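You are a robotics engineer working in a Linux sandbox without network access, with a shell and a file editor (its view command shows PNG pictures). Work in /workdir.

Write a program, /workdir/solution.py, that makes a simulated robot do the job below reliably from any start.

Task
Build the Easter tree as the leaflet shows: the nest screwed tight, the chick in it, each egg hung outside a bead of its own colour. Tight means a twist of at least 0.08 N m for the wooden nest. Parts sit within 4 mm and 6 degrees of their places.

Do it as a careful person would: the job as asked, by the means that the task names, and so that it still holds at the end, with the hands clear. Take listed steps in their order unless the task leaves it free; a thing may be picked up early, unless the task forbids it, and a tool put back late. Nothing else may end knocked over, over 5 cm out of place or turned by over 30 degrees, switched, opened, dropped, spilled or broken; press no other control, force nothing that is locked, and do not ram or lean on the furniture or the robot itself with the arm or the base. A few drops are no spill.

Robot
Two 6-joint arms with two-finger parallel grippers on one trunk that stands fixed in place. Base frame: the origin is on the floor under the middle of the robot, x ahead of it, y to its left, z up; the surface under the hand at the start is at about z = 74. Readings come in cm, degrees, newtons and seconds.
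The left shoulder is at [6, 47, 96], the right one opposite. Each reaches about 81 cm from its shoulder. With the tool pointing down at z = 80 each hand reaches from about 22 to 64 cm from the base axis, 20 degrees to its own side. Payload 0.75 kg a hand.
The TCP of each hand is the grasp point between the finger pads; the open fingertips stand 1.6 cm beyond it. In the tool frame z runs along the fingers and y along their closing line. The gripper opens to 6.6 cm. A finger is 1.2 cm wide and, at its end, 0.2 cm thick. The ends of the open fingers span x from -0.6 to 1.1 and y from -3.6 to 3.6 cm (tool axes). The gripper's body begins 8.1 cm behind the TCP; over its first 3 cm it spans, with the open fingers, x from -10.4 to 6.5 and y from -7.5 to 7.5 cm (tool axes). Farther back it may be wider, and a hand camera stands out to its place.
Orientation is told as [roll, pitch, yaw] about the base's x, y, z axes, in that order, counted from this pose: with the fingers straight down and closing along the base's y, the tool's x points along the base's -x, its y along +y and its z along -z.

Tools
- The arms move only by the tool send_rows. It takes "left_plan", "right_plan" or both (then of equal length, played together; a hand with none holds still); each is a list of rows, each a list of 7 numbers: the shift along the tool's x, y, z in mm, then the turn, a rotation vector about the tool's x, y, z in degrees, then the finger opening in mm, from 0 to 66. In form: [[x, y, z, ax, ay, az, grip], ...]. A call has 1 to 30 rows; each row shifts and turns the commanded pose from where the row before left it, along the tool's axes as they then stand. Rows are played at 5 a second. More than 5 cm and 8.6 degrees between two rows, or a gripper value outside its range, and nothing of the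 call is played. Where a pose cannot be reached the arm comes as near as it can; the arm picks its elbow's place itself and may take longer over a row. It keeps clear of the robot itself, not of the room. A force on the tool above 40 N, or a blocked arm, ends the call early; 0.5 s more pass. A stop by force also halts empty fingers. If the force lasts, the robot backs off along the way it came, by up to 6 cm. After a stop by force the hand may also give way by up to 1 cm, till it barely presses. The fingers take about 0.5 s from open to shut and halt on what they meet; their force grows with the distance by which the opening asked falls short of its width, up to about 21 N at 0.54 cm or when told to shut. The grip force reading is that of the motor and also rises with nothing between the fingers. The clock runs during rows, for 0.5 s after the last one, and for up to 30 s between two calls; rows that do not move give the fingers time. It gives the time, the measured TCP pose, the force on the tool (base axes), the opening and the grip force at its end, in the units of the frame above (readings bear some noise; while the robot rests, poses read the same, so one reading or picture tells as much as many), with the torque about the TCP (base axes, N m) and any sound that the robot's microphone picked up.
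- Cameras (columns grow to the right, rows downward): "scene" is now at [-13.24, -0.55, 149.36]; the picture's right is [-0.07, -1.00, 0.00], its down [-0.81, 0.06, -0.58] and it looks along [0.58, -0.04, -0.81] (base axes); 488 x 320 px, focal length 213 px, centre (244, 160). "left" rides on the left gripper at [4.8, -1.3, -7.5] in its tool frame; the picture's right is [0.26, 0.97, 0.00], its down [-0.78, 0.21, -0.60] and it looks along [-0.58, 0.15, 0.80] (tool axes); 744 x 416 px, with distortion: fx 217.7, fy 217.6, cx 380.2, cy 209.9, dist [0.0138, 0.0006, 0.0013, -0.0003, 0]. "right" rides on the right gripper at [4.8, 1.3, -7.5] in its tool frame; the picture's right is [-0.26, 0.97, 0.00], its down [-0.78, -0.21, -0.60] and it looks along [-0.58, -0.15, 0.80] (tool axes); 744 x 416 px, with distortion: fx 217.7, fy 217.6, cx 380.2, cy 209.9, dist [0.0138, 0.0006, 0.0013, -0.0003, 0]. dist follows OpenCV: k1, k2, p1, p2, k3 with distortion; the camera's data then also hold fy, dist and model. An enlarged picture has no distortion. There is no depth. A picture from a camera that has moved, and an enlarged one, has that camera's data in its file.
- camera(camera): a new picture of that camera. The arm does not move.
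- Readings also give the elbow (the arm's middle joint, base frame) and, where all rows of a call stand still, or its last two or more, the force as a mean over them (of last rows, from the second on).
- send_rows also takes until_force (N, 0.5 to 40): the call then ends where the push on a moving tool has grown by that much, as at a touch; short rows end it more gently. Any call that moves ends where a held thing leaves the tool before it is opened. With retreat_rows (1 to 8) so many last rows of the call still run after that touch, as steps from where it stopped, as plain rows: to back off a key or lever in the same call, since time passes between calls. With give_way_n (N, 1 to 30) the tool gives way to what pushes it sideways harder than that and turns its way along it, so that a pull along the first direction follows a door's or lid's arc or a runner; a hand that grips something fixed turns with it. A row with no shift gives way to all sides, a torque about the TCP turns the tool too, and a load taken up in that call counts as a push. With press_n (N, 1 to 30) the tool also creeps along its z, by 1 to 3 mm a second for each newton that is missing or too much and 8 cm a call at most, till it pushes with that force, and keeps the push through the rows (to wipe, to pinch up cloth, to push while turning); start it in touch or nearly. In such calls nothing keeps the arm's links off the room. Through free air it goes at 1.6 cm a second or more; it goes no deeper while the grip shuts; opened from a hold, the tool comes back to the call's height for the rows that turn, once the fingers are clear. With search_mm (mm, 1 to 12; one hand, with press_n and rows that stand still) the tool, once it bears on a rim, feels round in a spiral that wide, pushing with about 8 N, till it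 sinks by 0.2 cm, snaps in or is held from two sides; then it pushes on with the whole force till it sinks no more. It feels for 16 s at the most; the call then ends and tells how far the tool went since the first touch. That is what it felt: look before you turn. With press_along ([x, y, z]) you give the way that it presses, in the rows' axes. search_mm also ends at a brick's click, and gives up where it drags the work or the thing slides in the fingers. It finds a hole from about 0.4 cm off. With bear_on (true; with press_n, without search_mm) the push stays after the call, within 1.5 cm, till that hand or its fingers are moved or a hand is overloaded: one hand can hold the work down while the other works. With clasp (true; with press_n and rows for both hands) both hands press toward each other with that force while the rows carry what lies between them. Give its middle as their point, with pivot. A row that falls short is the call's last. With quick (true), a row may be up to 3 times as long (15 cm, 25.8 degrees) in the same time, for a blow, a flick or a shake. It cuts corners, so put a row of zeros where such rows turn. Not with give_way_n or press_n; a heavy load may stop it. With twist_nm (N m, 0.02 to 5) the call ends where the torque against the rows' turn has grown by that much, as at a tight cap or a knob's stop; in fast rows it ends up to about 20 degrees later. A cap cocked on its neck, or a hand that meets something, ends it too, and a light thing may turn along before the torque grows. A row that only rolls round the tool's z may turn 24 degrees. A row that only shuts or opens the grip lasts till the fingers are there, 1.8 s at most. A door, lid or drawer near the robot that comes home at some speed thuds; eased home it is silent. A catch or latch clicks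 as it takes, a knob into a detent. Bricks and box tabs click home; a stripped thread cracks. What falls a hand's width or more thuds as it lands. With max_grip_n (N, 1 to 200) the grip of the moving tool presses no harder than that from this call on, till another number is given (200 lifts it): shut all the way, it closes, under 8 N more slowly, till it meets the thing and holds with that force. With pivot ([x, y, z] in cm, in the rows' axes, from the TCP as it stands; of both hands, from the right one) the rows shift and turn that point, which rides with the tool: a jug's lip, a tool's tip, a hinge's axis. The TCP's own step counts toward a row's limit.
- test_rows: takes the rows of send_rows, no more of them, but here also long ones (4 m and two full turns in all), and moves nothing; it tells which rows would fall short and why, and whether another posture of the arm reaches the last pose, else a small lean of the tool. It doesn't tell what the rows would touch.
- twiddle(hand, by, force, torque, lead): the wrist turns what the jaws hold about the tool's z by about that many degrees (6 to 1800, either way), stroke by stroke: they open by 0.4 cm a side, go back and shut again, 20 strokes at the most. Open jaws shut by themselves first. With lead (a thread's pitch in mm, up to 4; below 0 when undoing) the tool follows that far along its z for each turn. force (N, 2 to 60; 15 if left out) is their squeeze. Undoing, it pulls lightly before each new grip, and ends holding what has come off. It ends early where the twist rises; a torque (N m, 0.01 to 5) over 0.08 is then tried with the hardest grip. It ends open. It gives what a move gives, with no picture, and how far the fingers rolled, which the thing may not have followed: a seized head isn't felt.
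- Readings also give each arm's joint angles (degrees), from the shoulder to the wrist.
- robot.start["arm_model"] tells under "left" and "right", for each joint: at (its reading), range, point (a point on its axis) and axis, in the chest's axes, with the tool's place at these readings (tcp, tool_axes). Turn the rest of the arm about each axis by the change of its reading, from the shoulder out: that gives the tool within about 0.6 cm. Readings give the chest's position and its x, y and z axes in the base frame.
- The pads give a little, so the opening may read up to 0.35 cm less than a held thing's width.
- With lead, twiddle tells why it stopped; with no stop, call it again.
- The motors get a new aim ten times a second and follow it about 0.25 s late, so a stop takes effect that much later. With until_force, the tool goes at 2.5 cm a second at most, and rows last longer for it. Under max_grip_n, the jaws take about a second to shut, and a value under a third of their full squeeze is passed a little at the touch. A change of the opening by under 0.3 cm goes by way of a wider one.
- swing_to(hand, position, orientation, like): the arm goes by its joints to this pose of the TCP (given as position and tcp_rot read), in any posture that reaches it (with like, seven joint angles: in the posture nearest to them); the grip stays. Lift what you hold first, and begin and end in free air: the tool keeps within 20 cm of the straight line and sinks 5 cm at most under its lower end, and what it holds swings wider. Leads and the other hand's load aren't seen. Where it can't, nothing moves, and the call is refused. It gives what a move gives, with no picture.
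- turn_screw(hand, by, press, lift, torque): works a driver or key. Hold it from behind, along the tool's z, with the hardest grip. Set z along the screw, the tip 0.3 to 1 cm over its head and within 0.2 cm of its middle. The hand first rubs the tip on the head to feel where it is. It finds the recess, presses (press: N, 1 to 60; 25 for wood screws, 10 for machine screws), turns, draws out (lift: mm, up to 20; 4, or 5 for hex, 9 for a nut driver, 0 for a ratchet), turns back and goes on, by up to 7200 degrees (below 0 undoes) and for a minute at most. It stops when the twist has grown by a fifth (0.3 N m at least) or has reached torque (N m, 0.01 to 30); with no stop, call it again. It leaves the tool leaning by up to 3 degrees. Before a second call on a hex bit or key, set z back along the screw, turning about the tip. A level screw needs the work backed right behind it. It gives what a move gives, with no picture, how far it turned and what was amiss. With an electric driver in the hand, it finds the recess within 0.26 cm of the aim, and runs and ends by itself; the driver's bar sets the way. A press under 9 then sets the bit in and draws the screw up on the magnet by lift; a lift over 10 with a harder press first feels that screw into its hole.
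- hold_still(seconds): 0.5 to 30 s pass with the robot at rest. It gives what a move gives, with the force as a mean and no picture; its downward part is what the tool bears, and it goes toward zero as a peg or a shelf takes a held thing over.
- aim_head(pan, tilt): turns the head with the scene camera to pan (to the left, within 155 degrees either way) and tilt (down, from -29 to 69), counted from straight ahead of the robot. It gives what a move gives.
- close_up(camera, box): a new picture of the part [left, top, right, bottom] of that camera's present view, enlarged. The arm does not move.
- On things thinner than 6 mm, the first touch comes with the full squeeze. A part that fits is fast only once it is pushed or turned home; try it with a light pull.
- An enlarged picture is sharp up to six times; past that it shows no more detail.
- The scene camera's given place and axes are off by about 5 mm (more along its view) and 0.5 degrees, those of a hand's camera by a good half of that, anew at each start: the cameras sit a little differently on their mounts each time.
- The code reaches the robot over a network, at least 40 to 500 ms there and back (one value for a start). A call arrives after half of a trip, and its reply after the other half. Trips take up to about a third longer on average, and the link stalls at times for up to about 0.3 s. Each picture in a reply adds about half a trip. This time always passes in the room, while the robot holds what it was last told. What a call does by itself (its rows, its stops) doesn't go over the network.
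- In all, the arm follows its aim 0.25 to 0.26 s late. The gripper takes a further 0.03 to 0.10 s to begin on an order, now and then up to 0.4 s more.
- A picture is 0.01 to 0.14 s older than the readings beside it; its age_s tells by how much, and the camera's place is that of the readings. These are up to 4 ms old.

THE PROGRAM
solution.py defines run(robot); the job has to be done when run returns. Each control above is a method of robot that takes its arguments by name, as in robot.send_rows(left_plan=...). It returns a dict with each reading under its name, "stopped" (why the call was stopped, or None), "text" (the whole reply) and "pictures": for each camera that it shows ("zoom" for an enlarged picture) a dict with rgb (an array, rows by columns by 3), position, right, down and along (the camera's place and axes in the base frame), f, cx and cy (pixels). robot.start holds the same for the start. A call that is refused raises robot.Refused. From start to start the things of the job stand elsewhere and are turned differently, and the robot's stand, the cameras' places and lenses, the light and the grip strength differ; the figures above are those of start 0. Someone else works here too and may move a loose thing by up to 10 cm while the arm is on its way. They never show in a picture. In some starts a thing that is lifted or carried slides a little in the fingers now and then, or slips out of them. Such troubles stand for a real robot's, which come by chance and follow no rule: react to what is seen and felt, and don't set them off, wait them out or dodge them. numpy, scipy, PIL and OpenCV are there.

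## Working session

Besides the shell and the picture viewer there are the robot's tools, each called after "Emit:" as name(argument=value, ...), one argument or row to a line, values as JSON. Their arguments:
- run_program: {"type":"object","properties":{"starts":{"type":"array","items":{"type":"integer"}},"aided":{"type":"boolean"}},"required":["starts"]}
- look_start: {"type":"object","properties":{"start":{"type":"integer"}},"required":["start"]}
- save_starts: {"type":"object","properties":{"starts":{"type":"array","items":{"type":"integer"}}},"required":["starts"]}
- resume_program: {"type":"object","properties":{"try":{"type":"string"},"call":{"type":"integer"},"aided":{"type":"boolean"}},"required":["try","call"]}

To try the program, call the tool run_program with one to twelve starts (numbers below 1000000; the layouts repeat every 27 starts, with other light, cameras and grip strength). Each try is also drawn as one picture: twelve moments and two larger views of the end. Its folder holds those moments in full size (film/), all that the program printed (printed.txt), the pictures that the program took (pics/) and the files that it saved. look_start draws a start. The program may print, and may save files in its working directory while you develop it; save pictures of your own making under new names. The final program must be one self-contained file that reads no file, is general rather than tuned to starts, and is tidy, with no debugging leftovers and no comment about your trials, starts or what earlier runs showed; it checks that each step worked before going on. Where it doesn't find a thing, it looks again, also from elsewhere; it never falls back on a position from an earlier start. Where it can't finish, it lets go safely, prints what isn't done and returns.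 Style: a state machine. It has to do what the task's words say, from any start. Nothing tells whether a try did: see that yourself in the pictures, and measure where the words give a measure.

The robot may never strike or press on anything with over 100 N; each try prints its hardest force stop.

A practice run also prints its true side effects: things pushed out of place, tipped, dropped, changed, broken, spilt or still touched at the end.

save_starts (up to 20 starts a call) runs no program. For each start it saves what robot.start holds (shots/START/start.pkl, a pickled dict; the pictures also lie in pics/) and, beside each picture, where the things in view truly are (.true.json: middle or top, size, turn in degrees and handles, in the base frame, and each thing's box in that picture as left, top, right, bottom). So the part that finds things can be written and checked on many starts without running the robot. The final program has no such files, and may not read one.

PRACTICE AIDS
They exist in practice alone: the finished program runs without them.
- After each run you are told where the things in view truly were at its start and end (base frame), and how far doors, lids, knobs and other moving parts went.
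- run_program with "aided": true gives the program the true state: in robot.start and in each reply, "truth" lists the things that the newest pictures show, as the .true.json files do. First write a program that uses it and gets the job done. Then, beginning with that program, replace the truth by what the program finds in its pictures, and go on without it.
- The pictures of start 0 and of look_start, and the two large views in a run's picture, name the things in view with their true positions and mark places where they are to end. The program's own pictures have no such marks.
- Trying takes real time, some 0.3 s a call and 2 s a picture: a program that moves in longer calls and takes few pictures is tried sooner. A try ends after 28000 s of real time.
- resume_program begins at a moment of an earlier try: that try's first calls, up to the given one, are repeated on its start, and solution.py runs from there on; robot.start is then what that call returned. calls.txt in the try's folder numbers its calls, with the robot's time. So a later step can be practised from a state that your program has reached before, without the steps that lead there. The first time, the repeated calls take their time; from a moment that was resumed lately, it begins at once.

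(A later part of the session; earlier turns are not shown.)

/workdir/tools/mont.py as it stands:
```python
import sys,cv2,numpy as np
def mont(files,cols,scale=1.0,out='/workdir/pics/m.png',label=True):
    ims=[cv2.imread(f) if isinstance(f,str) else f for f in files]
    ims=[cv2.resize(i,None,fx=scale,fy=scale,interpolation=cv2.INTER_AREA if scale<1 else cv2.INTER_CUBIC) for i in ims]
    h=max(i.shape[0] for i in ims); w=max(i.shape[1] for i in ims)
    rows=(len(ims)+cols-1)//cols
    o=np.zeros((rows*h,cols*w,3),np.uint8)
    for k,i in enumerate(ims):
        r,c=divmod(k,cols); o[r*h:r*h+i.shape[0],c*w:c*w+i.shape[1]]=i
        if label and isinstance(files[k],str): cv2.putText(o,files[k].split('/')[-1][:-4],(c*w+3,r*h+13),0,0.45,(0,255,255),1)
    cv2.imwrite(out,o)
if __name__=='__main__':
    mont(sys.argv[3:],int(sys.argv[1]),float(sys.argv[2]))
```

```bash
cd /workdir; cat runs/005*/printed.txt | cut -c1-400 | head -72
```

```text
[0, 0, 0, 0, 0, 0, 66] 1 0.8 [37.99, -63.66, 95.04] [0.7, 1.5, -0.1] [0.9, 0.1, -0.6] [-27.5, 4.9, 0.0, 105.4, -0.1, 71.4, -27.4] [] 0.58
t: 0.8
left_position: [42.31, 34.38, 104.99]
left_tcp_rot: [0.3, 0.7, -0.1]
left_contact_force: [-1.9, 0.4, -0.6]
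left_mean force: [-0.79, 0.36, -0.08]
left_torque: [-0.02, 0.03, 0.01]
left_grip_width: 6.61
left_grasp_force: 0.1
left_joint angles: [19.2, 5.3, 0.0, 85.3, 0.0, 90.1, 19.1]
left_elbow: [14.21, 44.1, 125.31]
right_position: [37.99, -63.66, 95.04]
right_tcp_rot: [0.7, 1.5, -0.1]
right_contact_force: [0.9, 0.1, -0.6]
right_mean force: [0.51, -0.05, -0.37]
right_torque: [-0.11, -0.05, -0.03]
right_grip_width: 6.61
right_grasp_force: 0.2
right_joint angles: [-27.5, 4.9, 0.0, 105.4, -0.1, 71.4, -27.4]
right_elbow: [13.51, -50.89, 125.41]
right joints allow a turn about the tool's z of: [200.0, -140.0]
chest position: [0.0, -0.01, 95.99]
chest axes: [[1.0, 0.0, 0.0], [0.0, 1.0, 0.0], [0.0, 0.0, 1.0]]
head pan, tilt: [-16.4, 48.3]
[0, 0, 0, 0, 0, 0, 66] 1 1.7 [37.98, -63.66, 95.04] [0.7, 1.5, -0.1] [1.0, -0.1, -0.9] [-27.5, 4.9, 0.0, 105.4, -0.1, 71.4, -27.4] [] 0.4
[0, 30, 0, 0, 0, 0, 66] 10 4.3 [37.81, -34.09, 95.16] [0.0, 1.3, 0.1] [-7.6, -2.7, -2.6] [21.8, 1.5, 0.0, 109.5, 0.5, 70.3, 21.5] [] 1.34
[0, 0, 0, 0, 0, 0, 66] 1 5.2 [37.85, -34.07, 95.18] [0.0, 1.2, 0.0] [-7.0, -2.9, -2.0] [21.8, 1.5, 0.0, 109.3, 0.5, 70.3, 21.5] [] 0.41
[0, 0, 0, 0, 0, 0, 66] 5 6.9 [37.88, -34.05, 95.21] [0.0, 1.2, 0.0] [-5.9, -2.3, -1.1] [21.8, 1.6, 0.0, 109.3, 0.5, 70.3, 21.5] [] 0.89
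[0, 1, 0, 0, 0, 0, 66] 1 7.7 [37.86, -33.98, 95.2] [0.0, 1.2, 0.0] [-6.3, -2.8, -1.9] [21.9, 1.6, 0.0, 109.2, 0.5, 70.4, 21.7] [] 0.46
[0, 1, 0, 0, 0, 0, 66] 1 8.6 [37.85, -33.93, 95.19] [0.0, 1.2, 0.0] [-6.6, -2.5, -1.3] [22.0, 1.6, 0.0, 109.2, 0.5, 70.4, 21.8] [] 0.42
[0, 1, 0, 0, 0, 0, 66] 1 9.5 [37.91, -33.83, 95.19] [0.0, 1.2, 0.0] [-7.2, -4.1, -2.2] [22.2, 1.8, 0.0, 109.0, 0.5, 70.4, 22.0] [] 0.43
[0, 1, 0, 0, 0, 0, 66] 1 10.3 [37.91, -33.61, 95.2] [0.0, 1.2, 0.0] [-6.9, -2.4, -2.6] [22.5, 1.9, 0.0, 108.8, 0.5, 70.4, 22.3] [] 0.41
[0, 1, 0, 0, 0, 0, 66] 1 11.2 [37.89, -33.52, 95.2] [0.0, 1.2, 0.0] [-7.3, -3.2, -1.1] [22.6, 1.9, 0.0, 108.8, 0.5, 70.4, 22.4] [] 0.57
[0, 1, 0, 0, 0, 0, 66] 1 12.1 [37.86, -33.43, 95.18] [0.0, 1.2, -0.1] [-6.4, -3.4, -1.8] [22.8, 2.0, 0.0, 108.8, 0.6, 70.5, 22.6] [] 0.41
[0, -1, 0, 0, 0, 0, 66] 1 12.9 [37.89, -33.41, 95.18] [0.0, 1.2, -0.1] [-6.1, -2.6, -2.8] [22.8, 2.0, 0.0, 108.7, 0.6, 70.5, 22.6] [] 0.41
[0, -1, 0, 0, 0, 0, 66] 1 13.8 [37.91, -33.43, 95.19] [0.0, 1.2, 0.0] [-3.5, -0.6, -2.0] [22.7, 2.0, 0.0, 108.7, 0.6, 70.5, 22.5] [] 0.4
[0, -1, 0, 0, 0, 0, 66] 1 14.6 [37.97, -33.51, 95.2] [0.0, 1.2, 0.0] [-2.4, 1.2, 0.0] [22.6, 2.0, 0.0, 108.6, 0.6, 70.5, 22.4] [] 0.4
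[0, -1, 0, 0, 0, 0, 66] 1 15.5 [37.98, -33.53, 95.2] [0.0, 1.2, 0.0] [-1.6, 0.4, -0.7] [22.5, 2.0, 0.0, 108.6, 0.6, 70.5, 22.3] [] 0.41
[0, -1, 0, 0, 0, 0, 66] 1 16.4 [38.05, -33.74, 95.2] [0.0, 1.2, 0.0] [0.6, 0.6, -1.3] [22.2, 2.0, 0.0, 108.6, 0.6, 70.5, 22.0] [] 0.58
[0, -1, 0, 0, 0, 0, 66] 1 17.2 [38.06, -33.77, 95.2] [0.0, 1.3, 0.0] [0.5, 0.3, 0.2] [22.2, 2.0, 0.0, 108.6, 0.6, 70.5, 21.9] [] 0.44
[0, -1, 0, 0, 0, 0, 66] 1 18.1 [38.07, -33.82, 95.19] [0.0, 1.3, 0.0] [1.3, 0.0, -0.4] [22.1, 2.0, 0.0, 108.6, 0.6, 70.5, 21.8] [] 0.46
[0, -1, 0, 0, 0, 0, 66] 1 19.0 [38.12, -33.93, 95.19] [0.0, 1.3, 0.0] [3.2, 1.5, 0.5] [21.8, 2.0, 0.0, 108.7, 0.6, 70.5, 21.6] [] 0.45
[0, -1, 0, 0, 0, 0, 66] 1 19.8 [38.14, -34.02, 95.2] [0.0, 1.3, 0.0] [4.6, 2.4, 0.6] [21.7, 2.0, 0.0, 108.7, 0.6, 70.5, 21.5] [] 0.42
[0, -1, 0, 0, 0, 0, 66] 1 20.7 [38.14, -34.1, 95.17] [0.0, 1.3, -0.1] [5.1, 1.9, 1.4] [21.6, 2.0, 0.0, 108.7, 0.6, 70.5, 21.4] [] 0.45
[0, 0, 1, 0, 0, 0, 66] 1 21.6 [38.12, -34.11, 95.16] [0.0, 1.4, -0.1] [4.0, 2.2, 1.4] [21.6, 2.0, 0.0, 108.8, 0.6, 70.5, 21.4] [] 0.68
[0, 0, 1, 0, 0, 0, 66] 1 22.4 [38.1, -34.12, 95.13] [0.0, 1.4, -0.1] [5.0, 2.0, 2.5] [21.6, 2.0, 0.0, 108.8, 0.6, 70.5, 21.4] [] 0.46
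[0, 0, 1, 0, 0, 0, 66] 1 23.3 [38.06, -34.14, 95.02] [0.0, 1.3, -0.1] [4.5, 1.2, 2.2] [21.6, 2.0, 0.0, 109.1, 0.6, 70.2, 21.4] [] 0.54
[0, 0, 1, 0, 0, 0, 66] 1 24.1 [38.15, -34.17, 95.01] [0.1, 1.2, -0.1] [3.3, 1.7, 2.6] [21.5, 2.0, 0.0, 109.1, 0.6, 70.0, 21.3] [] 0.43
[0, 0, 1, 0, 0, 0, 66] 1 25.0 [38.11, -34.16, 94.88] [0.1, 1.2, -0.1] [2.7, 1.2, 2.9] [21.5, 2.0, 0.0, 109.3, 0.6, 69.8, 21.3] [] 0.47
[0, 0, 1, 0, 0, 0, 66] 1 25.9 [38.1, -34.17, 94.86] [0.1, 1.2, -0.1] [3.1, 1.2, 2.2] [21.5, 2.0, 0.0, 109.3, 0.6, 69.8, 21.3] [] 0.41
[0, 0, 1, 0, 0, 0, 66] 1 26.7 [38.05, -34.17, 94.79] [0.1, 1.2, -0.1] [2.5, 2.3, 2.1] [21.5, 2.0, 0.0, 109.5, 0.6, 69.6, 21.3] [] 0.58
[0, 0, 1, 0, 0, 0, 66] 1 27.6 [38.05, -34.17, 94.74] [0.1, 1.2, -0.1] [1.3, 0.8, 3.3] [21.5, 2.0, 0.0, 109.7, 0.6, 69.4, 21.3] [] 0.5
[0, 0, -2, 0, 0, 0, 66] 1 28.4 [38.04, -34.19, 94.71] [0.1, 1.2, -0.1] [3.2, 1.3, 1.1] [21.5, 2.0, 0.0, 109.7, 0.6, 69.4, 21.3] [] 0.41
[0, 0, -2, 0, 0, 0, 66] 1 29.3 [37.97, -34.21, 94.7] [0.0, 1.4, -0.1] [0.4, 0.5, -1.6] [21.5, 2.0, 0.0, 109.7, 0.6, 69.6, 21.3] [] 0.51
[0, 0, -2, 0, 0, 0, 66] 1 30.2 [37.87, -34.25, 94.71] [-0.1, 1.7, -0.1] [-1.4, -1.0, -2.4] [21.5, 2.0, 0.0, 109.7, 0.6, 69.9, 21.3] [] 0.5
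[0, 0, -2, 0, 0, 0, 66] 1 31.0 [37.8, -34.29, 94.78] [-0.2, 1.9, -0.1] [-1.8, -1.1, -4.7] [21.5, 2.0, 0.0, 109.6, 0.6, 70.3, 21.3] [] 0.63
[0, 0, -2, 0, 0, 0, 66] 1 31.9 [37.8, -34.29, 94.9] [-0.2, 2.0, -0.1] [-2.5, 0.1, -4.1] [21.5, 2.0, 0.0, 109.3, 0.6, 70.7, 21.3] [] 0.63
[0, 0, -2, 0, 0, 0, 66] 1 32.8 [37.81, -34.3, 95.06] [-0.3, 2.2, -0.1] [-0.9, -0.2, -4.7] [21.5, 2.0, 0.0, 109.0, 0.6, 71.1, 21.3] [] 0.58
[0, 0, -2, 0, 0, 0, 66] 1 33.6 [37.81, -34.29, 95.21] [-0.3, 2.3, -0.1] [0.5, 0.7, -4.8] [21.5, 2.0, 0.0, 108.7, 0.6, 71.6, 21.3] [] 0.6
[0, 0, -2, 0, 0, 0, 66] 1 34.5 [37.78, -34.32, 95.29] [-0.4, 2.4, -0.1] [0.2, 0.5, -5.3] [21.4, 1.9, 0.0, 108.7, 0.6, 71.8, 21.3] [] 0.52
[0, 0, -2, 0, 0, 0, 66] 1 35.4 [37.78, -34.33, 95.47] [-0.4, 2.4, -0.1] [-0.1, 0.8, -4.8] [21.4, 1.8, 0.0, 108.5, 0.6, 72.1, 21.3] [] 0.54
[0, 0, -2, 0, 0, 0, 66] 1 36.2 [37.84, -34.29, 95.67] [-0.4, 2.4, -0.1] [0.2, 0.3, -5.5] [21.4, 1.8, 0.0, 108.0, 0.6, 72.6, 21.3] [] 0.49
[2, 0, 0, 0, 0, 0, 66] 1 37.1 [37.85, -34.28, 95.83] [-0.3, 2.1, -0.1] [4.5, 2.1, -3.8] [21.4, 1.6, 0.0, 108.0, 0.6, 72.6, 21.3] [] 0.67
[2, 0, 0, 0, 0, 0, 66] 1 37.9 [37.86, -34.29, 96.04] [-0.1, 1.8, -0.1] [7.8, 3.0, -0.3] [21.4, 1.2, 0.0, 108.0, 0.6, 72.6, 21.3] [] 0.45
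[2, 0, 0, 0, 0, 0, 66] 1 38.8 [37.72, -34.23, 96.12] [-0.1, 1.7, -0.1] [8.0, 3.7, -0.5] [21.6, 0.9, 0.0, 108.2, 0.6, 72.6, 21.4] [] 0.45
[2, 0, 0, 0, 0, 0, 66] 1 39.7 [37.49, -34.26, 96.11] [-0.1, 1.8, -0.1] [8.7, 3.6, -0.4] [21.7, 0.5, 0.0, 108.7, 0.6, 72.6, 21.6] [] 0.43
[2, 0, 0, 0, 0, 0, 66] 1 40.5 [37.3, -34.28, 96.19] [-0.1, 1.8, -0.1] [8.1, 4.3, 0.1] [21.8, 0.1, 0.0, 109.1, 0.6, 72.5, 21.6] [] 0.47
[-2, 0, 0, 0, 0, 0, 66] 1 41.4 [37.29, -34.28, 96.19] [-0.1, 1.8, -0.1] [3.4, 1.0, -0.2] [21.8, 0.1, 0.0, 109.1, 0.6, 72.6, 21.6] [] 0.41
[-2, 0, 0, 0, 0, 0, 66] 1 42.3 [37.29, -34.27, 96.2] [-0.1, 1.7, -0.1] [-1.6, -0.6, -2.4] [21.8, 0.1, 0.0, 109.1, 0.6, 72.6, 21.6] [] 0.61
[-2, 0, 0, 0, 0, 0, 66] 1 43.1 [37.36, -34.23, 96.32] [0.0, 1.5, 0.0] [-5.9, -1.9, -3.1] [21.8, 0.1, 0.0, 108.8, 0.6, 72.6, 21.6] [] 0.45
[-2, 0, 0, 0, 0, 0, 66] 1 44.0 [37.62, -34.27, 96.41] [0.1, 1.3, -0.1] [-6.7, -2.1, -2.3] [21.6, 0.3, 0.0, 108.4, 0.6, 72.6, 21.4] [] 0.44
[-2, 0, 0, 0, 0, 0, 66] 1 44.8 [37.79, -34.21, 96.37] [0.0, 1.4, -0.1] [-7.0, -2.4, -3.2] [21.6, 0.6, 0.0, 108.1, 0.6, 72.6, 21.4] [] 0.44
```

```bash
mkdir -p /workdir/dev; cd /workdir; cat > dev/kin0.py <<'EOF'
import numpy as np, cv2, pickle, os, time
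from scipy.spatial.transform import Rotation as Rot
def rot(axis,deg):
    v=np.zeros(3); v['xyz'.index(axis)]=np.radians(deg); return cv2.Rodrigues(v)[0]
def pose(R,p):
    T=np.eye(4); T[:3,:3]=R; T[:3,3]=p; return T
DOWN=np.diag([-1.,1,-1])
L1,L2,L3,BEND=30.585,30.0,20.0,11.227
def fk(side,q):
    s=1 if side=='right' else -1
    p=np.array([6.,-47*s,96]); R0=rot('z',s*q[0])
    p=p+R0@rot('y',q[1]+BEND)[:,2]*L1
    R=R0@rot('y',q[1]+q[2]); p=p+R[:,2]*L2
    R=R@rot('z',s*q[3])@rot('y',q[4])@rot('z',s*q[5])
    return pose(R,p+R[:,2]*L3)
LIM=np.array([[-175,175],[-104,70],[2,178],[-175,175],[-105,126],[-175,175.]])
def ik(side,T,flip=False):
    s=1 if side=='right' else -1
    w=T[:3,3]-L3*T[:3,2]-[6,-47*s,96]
    a=np.degrees(np.arctan2(w[1],w[0])); r=np.hypot(w[0],w[1]); d=np.linalg.norm(w)
    if d>L1+L2-.01: return None
    up=np.degrees(np.arctan2(r,w[2])-np.arccos((L1*L1+d*d-L2*L2)/(2*L1*d)))
    el=180-np.degrees(np.arccos((L1*L1+L2*L2-d*d)/(2*L1*L2)))
    M=(rot('z',a)@rot('y',up+el)).T@T[:3,:3]
    k=-1 if flip else 1
    q=np.array([s*a,up-BEND,el+BEND,s*np.degrees(np.arctan2(k*M[1,2],k*M[0,2])),k*np.degrees(np.arccos(np.clip(M[2,2],-1,1))),s*np.degrees(np.arctan2(k*M[2,1],-k*M[2,0]))])
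    return q if np.all(q>LIM[:,0]) and np.all(q<LIM[:,1]) else None
def readpose(r,side):
    return pose(Rot.from_euler('xyz',r[side+'_tcp_rot'],degrees=True).as_matrix()@DOWN,r[side+'_position'])
def readq(r,side): return np.delete(r[side+'_joint angles'],2)
def tool(p,head,tilt,roll=0):
    return pose(rot('z',head)@rot('y',-tilt)@DOWN@rot('z',roll),p)
def bearing(side,p):
    return np.degrees(np.arctan2(p[1]-(47 if side=='left' else -47),p[0]-6))
class R0:
    def __init__(s,robot):
        s.robot=robot; s.r=robot.start; s.log=[]
        s.cmd={k:pose(DOWN,robot.start[k+'_position']) for k in ('left','right')}; s.grip={'left':66,'right':66}
    def rows(s,side,T,step=4.,ang=8.):
        A=s.cmd[side]; rv=Rot.from_matrix(A[:3,:3].T@T[:3,:3]).as_rotvec()
        n=int(max(1,np.ceil(np.linalg.norm(T[:3,3]-A[:3,3])/step),np.ceil(np.degrees(np.linalg.norm(rv))/ang)))
        out=[]
        for i in range(n):
            R=A[:3,:3]@cv2.Rodrigues(rv*i/n)[0]
            out.append([*(R.T@(T[:3,3]-A[:3,3])*10/n),*np.degrees(rv/n),s.grip[side]])
        s.cmd[side]=T.copy()
        return [[float(x) for x in r] for r in out]
    def go(s,side,T,step=4.,ang=8.,**k):
        rows=s.rows(side,T,step,ang)
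        for i in range(0,len(rows),30):
            s.r=s.robot.send_rows(**{side+'_plan':rows[i:i+30]},**k)
            if s.r['stopped']: print('STOP',s.r['stopped']); break
        s.note(side); return s.r
    def note(s,side,**k):
        s.log.append(dict(side=side,cmd=s.cmd[side].copy(),r={a:b for a,b in s.r.items() if a!='pictures'},**k))
    def swing(s,side,T):
        q=ik(side,T)
        s.r=s.robot.swing_to(hand=side,position=[float(x) for x in T[:3,3]],orientation=[float(x) for x in Rot.from_matrix(T[:3,:3]@DOWN).as_euler('xyz',degrees=True)],like=[float(x) for x in np.insert(q,2,0)])
        s.cmd[side]=T.copy(); s.note(side,swing=True)
    def pic(s,cam,box=None):
        r=s.robot.close_up(camera=cam,box=[int(b) for b in box]) if box else s.robot.camera(camera=cam)
        p=r['pictures']['zoom' if box else cam]
        s.note(cam if cam!='scene' else 'right',pic=p,cam=cam,box=box,truth=r.get('truth')); return r
    def save(s): pickle.dump(s.log,open('log.pkl','wb'))
EOF
python3 -c "
import sys; sys.path.insert(0,'dev')
from kin0 import *
for s in (0,2,5,8):
    d=pickle.load(open(f'shots/{s}/start.pkl','rb'))
    for side in ('left','right'):
        q=np.delete(d['arm_model'][side]['at'],2); T=fk(side,q); M=readpose(d,side)
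        print(np.round(T[:3,3]-M[:3,3],2),np.round(Rot.from_matrix(T[:3,:3].T@M[:3,:3]).as_rotvec(degrees=True),2),np.round(ik(side,M)-q,2))
"
cat > solution.py <<'EOF'
import sys; sys.path.insert(0,'/workdir/dev')
from kin0 import *
def run(robot):
    R=R0(robot); rng=np.random.default_rng(1)
    R.note('left'); R.note('right')
    names=set()
    for side,s in (('left',1),('right',-1)):
        R.go(side,tool([28,55*s,108],0,0))
    robot.aim_head(pan=-10,tilt=52)
    R.pic('scene')
    for y in (90,150):
        for x in (100,190,280): R.pic('scene',[x,y,x+122,y+80])
    for side,s in (('right',-1),('left',1)):
        R.swing(side,tool([30,50*s,108],0,0))
        n=0
        while n<22:
            p=[rng.uniform(25,48),rng.uniform(-45,0) if s<0 else rng.uniform(-5,30),rng.uniform(92,108)]
            T=tool(p,bearing(side,p)+rng.uniform(-50,50),rng.uniform(0,40),rng.uniform(-90,90))
            q=ik(side,T)
            if q is None or q[4]<25 or q[2]<40: continue
            R.go(side,T); n+=1
            r=R.pic(side,[0,0,744,416])
            for t in r.get('truth',[]):
                if t['name'] not in names: names.add(t['name']); print(t)
        R.go(side,tool([28,55*s,108],0,0))
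    R.save()
EOF
```

```text
[-0.03  0.01 -0.04] [-0.03 -0.04 -0.02] [ 0.02  0.04 -0.13 -0.05  0.08  0.05]
[-0.01 -0.01 -0.03] [ 0.03 -0.01  0.07] [ 0.    0.05 -0.13 -0.02  0.11  0.07]
[ 0.   -0.03 -0.03] [ 0.   -0.05 -0.02] [-0.03 -0.06  0.01 -0.01 -0.   -0.01]
[-0.04 -0.01 -0.02] [-0.04 -0.04  0.07] [ 0.01  0.03 -0.08  0.06  0.04  0.06]
[ 0.03 -0.03 -0.03] [-0.01 -0.01 -0.04] [-0.02 -0.07  0.03 -0.02  0.03  0.01]
[-0.03 -0.01 -0.02] [ 0.03 -0.06  0.01] [ 0.    0.04 -0.11 -0.07  0.06  0.02]
[-0.   -0.01 -0.02] [ 0.03 -0.05 -0.04] [-0.02 -0.05  0.    0.   -0.02  0.03]
[-0.02  0.02 -0.02] [0.01 0.   0.06] [-0.01  0.03 -0.09 -0.01  0.05  0.05]
```

Emit:
run_program(
  starts=[14,6],
  aided=true,
)

```text
start 14: the program ran to its end; ended at 125 s after 102 calls; force stops 0; side effects: none; picture: runs/006_start14/film.png
truly, at the start (base frame, cm): long trunk piece middle [40.1, 26.8, 75.6], turned 6.0 degrees; longest branch middle [32.7, -2.0, 75.7], turned -90.0 degrees; hanging egg middle [41.0, -47.8, 77.7], turned 170.0 degrees; hanging egg middle [45.6, -33.6, 77.7], turned 90.0 degrees; short trunk piece middle [56.0, 27.0, 75.6], turned 1.0 degrees; long branch middle [32.7, -32.0, 75.7], turned -90.0 degrees; hanging egg middle [59.2, -31.3, 77.7], turned -13.0 degrees; hanging egg middle [67.9, -53.2, 77.1], turned 60.0 degrees; short trunk piece middle [43.5, 12.3, 77.7], turned -167.0 degrees; short branch middle [39.0, -2.0, 75.7], turned -90.0 degrees; hanging egg middle [49.4, -55.4, 77.7], turned -62.0 degrees; studded trunk piece middle [63.8, 13.5, 76.7], turned 7.0 degrees; shortest branch middle [39.0, -32.0, 75.7], turned -90.0 degrees; hanging egg middle [51.9, -30.9, 77.7], turned 103.0 degrees; wooden chick middle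 [51.3, 6.5, 76.8], turned -31.0 degrees; wooden nest middle [48.3, 21.5, 75.8], turned 51.0 degrees
truly, at the end (base frame, cm): long trunk piece middle [40.1, 26.8, 75.6], turned 6.0 degrees; longest branch middle [32.7, -2.0, 75.7], turned -90.0 degrees; hanging egg middle [41.0, -47.8, 77.7], turned 170.0 degrees; hanging egg middle [45.6, -33.6, 77.7], turned 90.0 degrees; short trunk piece middle [56.0, 27.0, 75.6], turned 1.0 degrees; long branch middle [32.7, -32.0, 75.7], turned -90.0 degrees; hanging egg middle [59.2, -31.3, 77.7], turned -13.0 degrees; hanging egg middle [67.9, -53.2, 77.1], turned 60.0 degrees; short trunk piece middle [43.5, 12.3, 77.7], turned -167.0 degrees; short branch middle [39.0, -2.0, 75.7], turned -90.0 degrees; hanging egg middle [61.4, -57.3, 77.1], turned -53.0 degrees; hanging egg middle [49.4, -55.4, 77.7], turned -62.0 degrees; studded trunk piece middle [63.8, 13.5, 76.7], turned 7.0 degrees; shortest branch middle [39.0, -32.0, 75.7], turned -90.0 degrees; hanging egg middle [67.3, -44.2, 77.1], turned 179.0 degrees; hanging egg middle [51.9, -30.9, 77.7], turned 103.0 degrees
{'name': 'long trunk piece', 'centre': [40.1, 26.8, 75.6], 'size': [3.2, 3.2, 9.3], 'yaw': 6.0, 'tilt': 90, 'foot_top_z': [73.7, 77.5]}
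{'name': 'longest branch', 'centre': [32.7, -2.0, 75.7], 'size': [27.7, 3.2, 2.2], 'yaw': -90.0, 'tilt': 0, 'foot_top_z': [74.6, 76.8]}
{'name': 'hanging egg', 'centre': [41.0, -47.8, 77.7], 'size': [3.0, 3.0, 6.2], 'yaw': 170.0, 'tilt': 0, 'foot_top_z': [74.6, 80.8]}
{'name': 'short trunk piece', 'centre': [56.0, 27.0, 75.6], 'size': [3.2, 3.2, 6.2], 'yaw': 1.0, 'tilt': 90, 'foot_top_z': [73.7, 77.5]}
{'name': 'long branch', 'centre': [32.7, -32.0, 75.7], 'size': [23.7, 3.2, 2.2], 'yaw': -90.0, 'tilt': 0, 'foot_top_z': [74.6, 76.8]}
{'name': 'short branch', 'centre': [39.0, -2.0, 75.7], 'size': [18.9, 3.2, 2.2], 'yaw': -90.0, 'tilt': 0, 'foot_top_z': [74.6, 76.8]}
{'name': 'studded trunk piece', 'centre': [63.8, 13.5, 76.7], 'size': [3.2, 3.2, 5.4], 'yaw': 7.0, 'tilt': 0, 'foot_top_z': [74.0, 79.5]}
{'name': 'shortest branch', 'centre': [39.0, -32.0, 75.7], 'size': [14.9, 3.2, 2.2], 'yaw': -90.0, 'tilt': 0, 'foot_top_z': [74.6, 76.8]}

start 6: the program ran to its end; ended at 120 s after 102 calls; force stops 0; side effects: none; picture: runs/006_start6/film.png
truly, at the start (base frame, cm): long trunk piece middle [47.3, 13.8, 79.2], turned 176.0 degrees; longest branch middle [37.1, 10.1, 75.7], turned -97.0 degrees; hanging egg middle [71.2, -49.7, 77.1], turned 82.0 degrees; short trunk piece middle [68.9, 20.2, 77.4], turned 128.0 degrees; long branch middle [37.7, -32.0, 75.7], turned -90.0 degrees; hanging egg middle [60.5, -63.5, 77.1], turned 9.0 degrees; hanging egg middle [37.7, -11.1, 77.7], turned 5.0 degrees; short trunk piece middle [59.9, -2.9, 77.7], turned 74.0 degrees; short branch middle [44.0, -2.0, 75.7], turned -90.0 degrees; hanging egg middle [50.3, -33.3, 77.7], turned -6.0 degrees; hanging egg middle [41.2, -52.0, 77.7], turned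 -13.0 degrees; studded trunk piece middle [56.3, 14.9, 77.3], turned -20.0 degrees; shortest branch middle [44.0, -32.0, 75.7], turned -90.0 degrees; hanging egg middle [63.6, -31.5, 77.7], turned 90.0 degrees; hanging egg middle [44.3, -45.8, 77.7], turned 43.0 degrees; wooden chick middle [49.9, -2.3, 76.8], turned 78.0 degrees
truly, at the end (base frame, cm): long trunk piece middle [47.3, 13.8, 79.2], turned 176.0 degrees; longest branch middle [37.1, 10.1, 75.7], turned -97.0 degrees; hanging egg middle [56.5, -35.6, 77.3], turned 19.0 degrees; hanging egg middle [71.2, -49.7, 77.1], turned 82.0 degrees; short trunk piece middle [68.9, 20.2, 77.4], turned 128.0 degrees; long branch middle [37.7, -32.0, 75.7], turned -90.0 degrees; hanging egg middle [60.5, -63.5, 77.1], turned 9.0 degrees; hanging egg middle [37.7, -11.1, 77.7], turned 5.0 degrees; short trunk piece middle [59.9, -2.9, 77.7], turned 74.0 degrees; short branch middle [44.0, -2.0, 75.7], turned -90.0 degrees; hanging egg middle [50.3, -33.3, 77.7], turned -6.0 degrees; hanging egg middle [41.2, -52.0, 77.7], turned -13.0 degrees; studded trunk piece middle [56.3, 14.9, 77.3], turned -20.0 degrees; shortest branch middle [44.0, -32.0, 75.7], turned -90.0 degrees; hanging egg middle [63.6, -31.5, 77.7], turned 90.0 degrees; hanging egg middle [44.3, -45.8, 77.7], turned 43.0 degrees
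{'name': 'long trunk piece', 'centre': [47.3, 13.8, 79.2], 'size': [3.2, 3.2, 9.3], 'yaw': 176.0, 'tilt': 0, 'foot_top_z': [74.6, 83.9]}
{'name': 'longest branch', 'centre': [37.1, 10.1, 75.7], 'size': [27.7, 3.2, 2.2], 'yaw': -97.0, 'tilt': 0, 'foot_top_z': [74.6, 76.8]}
{'name': 'hanging egg', 'centre': [71.2, -49.7, 77.1], 'size': [3.0, 3.0, 6.2], 'yaw': 82.0, 'tilt': 0, 'foot_top_z': [74.0, 80.2]}
{'name': 'short trunk piece', 'centre': [68.9, 20.2, 77.4], 'size': [3.2, 3.2, 6.2], 'yaw': 128.0, 'tilt': 13, 'foot_top_z': [73.8, 80.9]}
{'name': 'long branch', 'centre': [37.7, -32.0, 75.7], 'size': [23.7, 3.2, 2.2], 'yaw': -90.0, 'tilt': 0, 'foot_top_z': [74.6, 76.8]}
{'name': 'short branch', 'centre': [44.0, -2.0, 75.7], 'size': [18.9, 3.2, 2.2], 'yaw': -90.0, 'tilt': 0, 'foot_top_z': [74.6, 76.8]}
{'name': 'studded trunk piece', 'centre': [56.3, 14.9, 77.3], 'size': [3.2, 3.2, 5.4], 'yaw': -20.0, 'tilt': 0, 'foot_top_z': [74.6, 80.0]}
{'name': 'shortest branch', 'centre': [44.0, -32.0, 75.7], 'size': [14.9, 3.2, 2.2], 'yaw': -90.0, 'tilt': 0, 'foot_top_z': [74.6, 76.8]}
{'name': 'wooden chick', 'centre': [49.9, -2.3, 76.8], 'size': [2.8, 3.2, 4.3], 'yaw': 78.0, 'tilt': 0, 'foot_top_z': [74.6, 78.9]}
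```

```bash
cd /workdir; ls -la --time-style=full-iso runs/*/log.pkl runs/*/pics/000_left.png
```

```text
-rw-r--r-- 1 agent agent   473547 1970-01-01 00:00:00.000000000 +0000 runs/003_start1/pics/000_left.png
-rw-r--r-- 1 agent agent   388652 1970-01-01 00:00:00.000000000 +0000 runs/004_start2/pics/000_left.png
-rw-r--r-- 1 agent agent   388652 1970-01-01 00:00:00.000000000 +0000 runs/005_start2/pics/000_left.png
-rw-r--r-- 1 agent agent 44621840 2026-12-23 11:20:58.250964935 +0000 runs/006_start14/log.pkl
-rw-r--r-- 1 agent agent   462765 1970-01-01 00:00:00.000000000 +0000 runs/006_start14/pics/000_left.png
-rw-r--r-- 1 agent agent 44622107 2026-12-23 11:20:51.702964695 +0000 runs/006_start6/log.pkl
-rw-r--r-- 1 agent agent   357528 1970-01-01 00:00:00.000000000 +0000 runs/006_start6/pics/000_left.png
```

```bash
cd /workdir/runs/006_start14/pics; ls | head -30 | tr '\n' ' '; python3 ../../../tools/mont.py 3 1 $(ls *_zoom.png | head -6); cp /workdir/pics/m.png /workdir/pics/m2.png;  python3 ../../../tools/mont.py 3 0.66 $(ls *_zoom.png | sed -n '7,12p;30,32p')
```

```text
000_left.json 000_left.png 000_right.json 000_right.png 000_scene.json 000_scene.png 005_scene.json 005_scene.png 006_zoom.json 006_zoom.png 007_zoom.json 007_zoom.png 008_zoom.json 008_zoom.png 009_zoom.json 009_zoom.png 010_zoom.json 010_zoom.png 011_zoom.json 011_zoom.png 015_zoom.json 015_zoom.png 017_zoom.json 017_zoom.png 020_zoom.json 020_zoom.png 022_zoom.json 022_zoom.png 025_zoom.json 025_zoom.png 
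```

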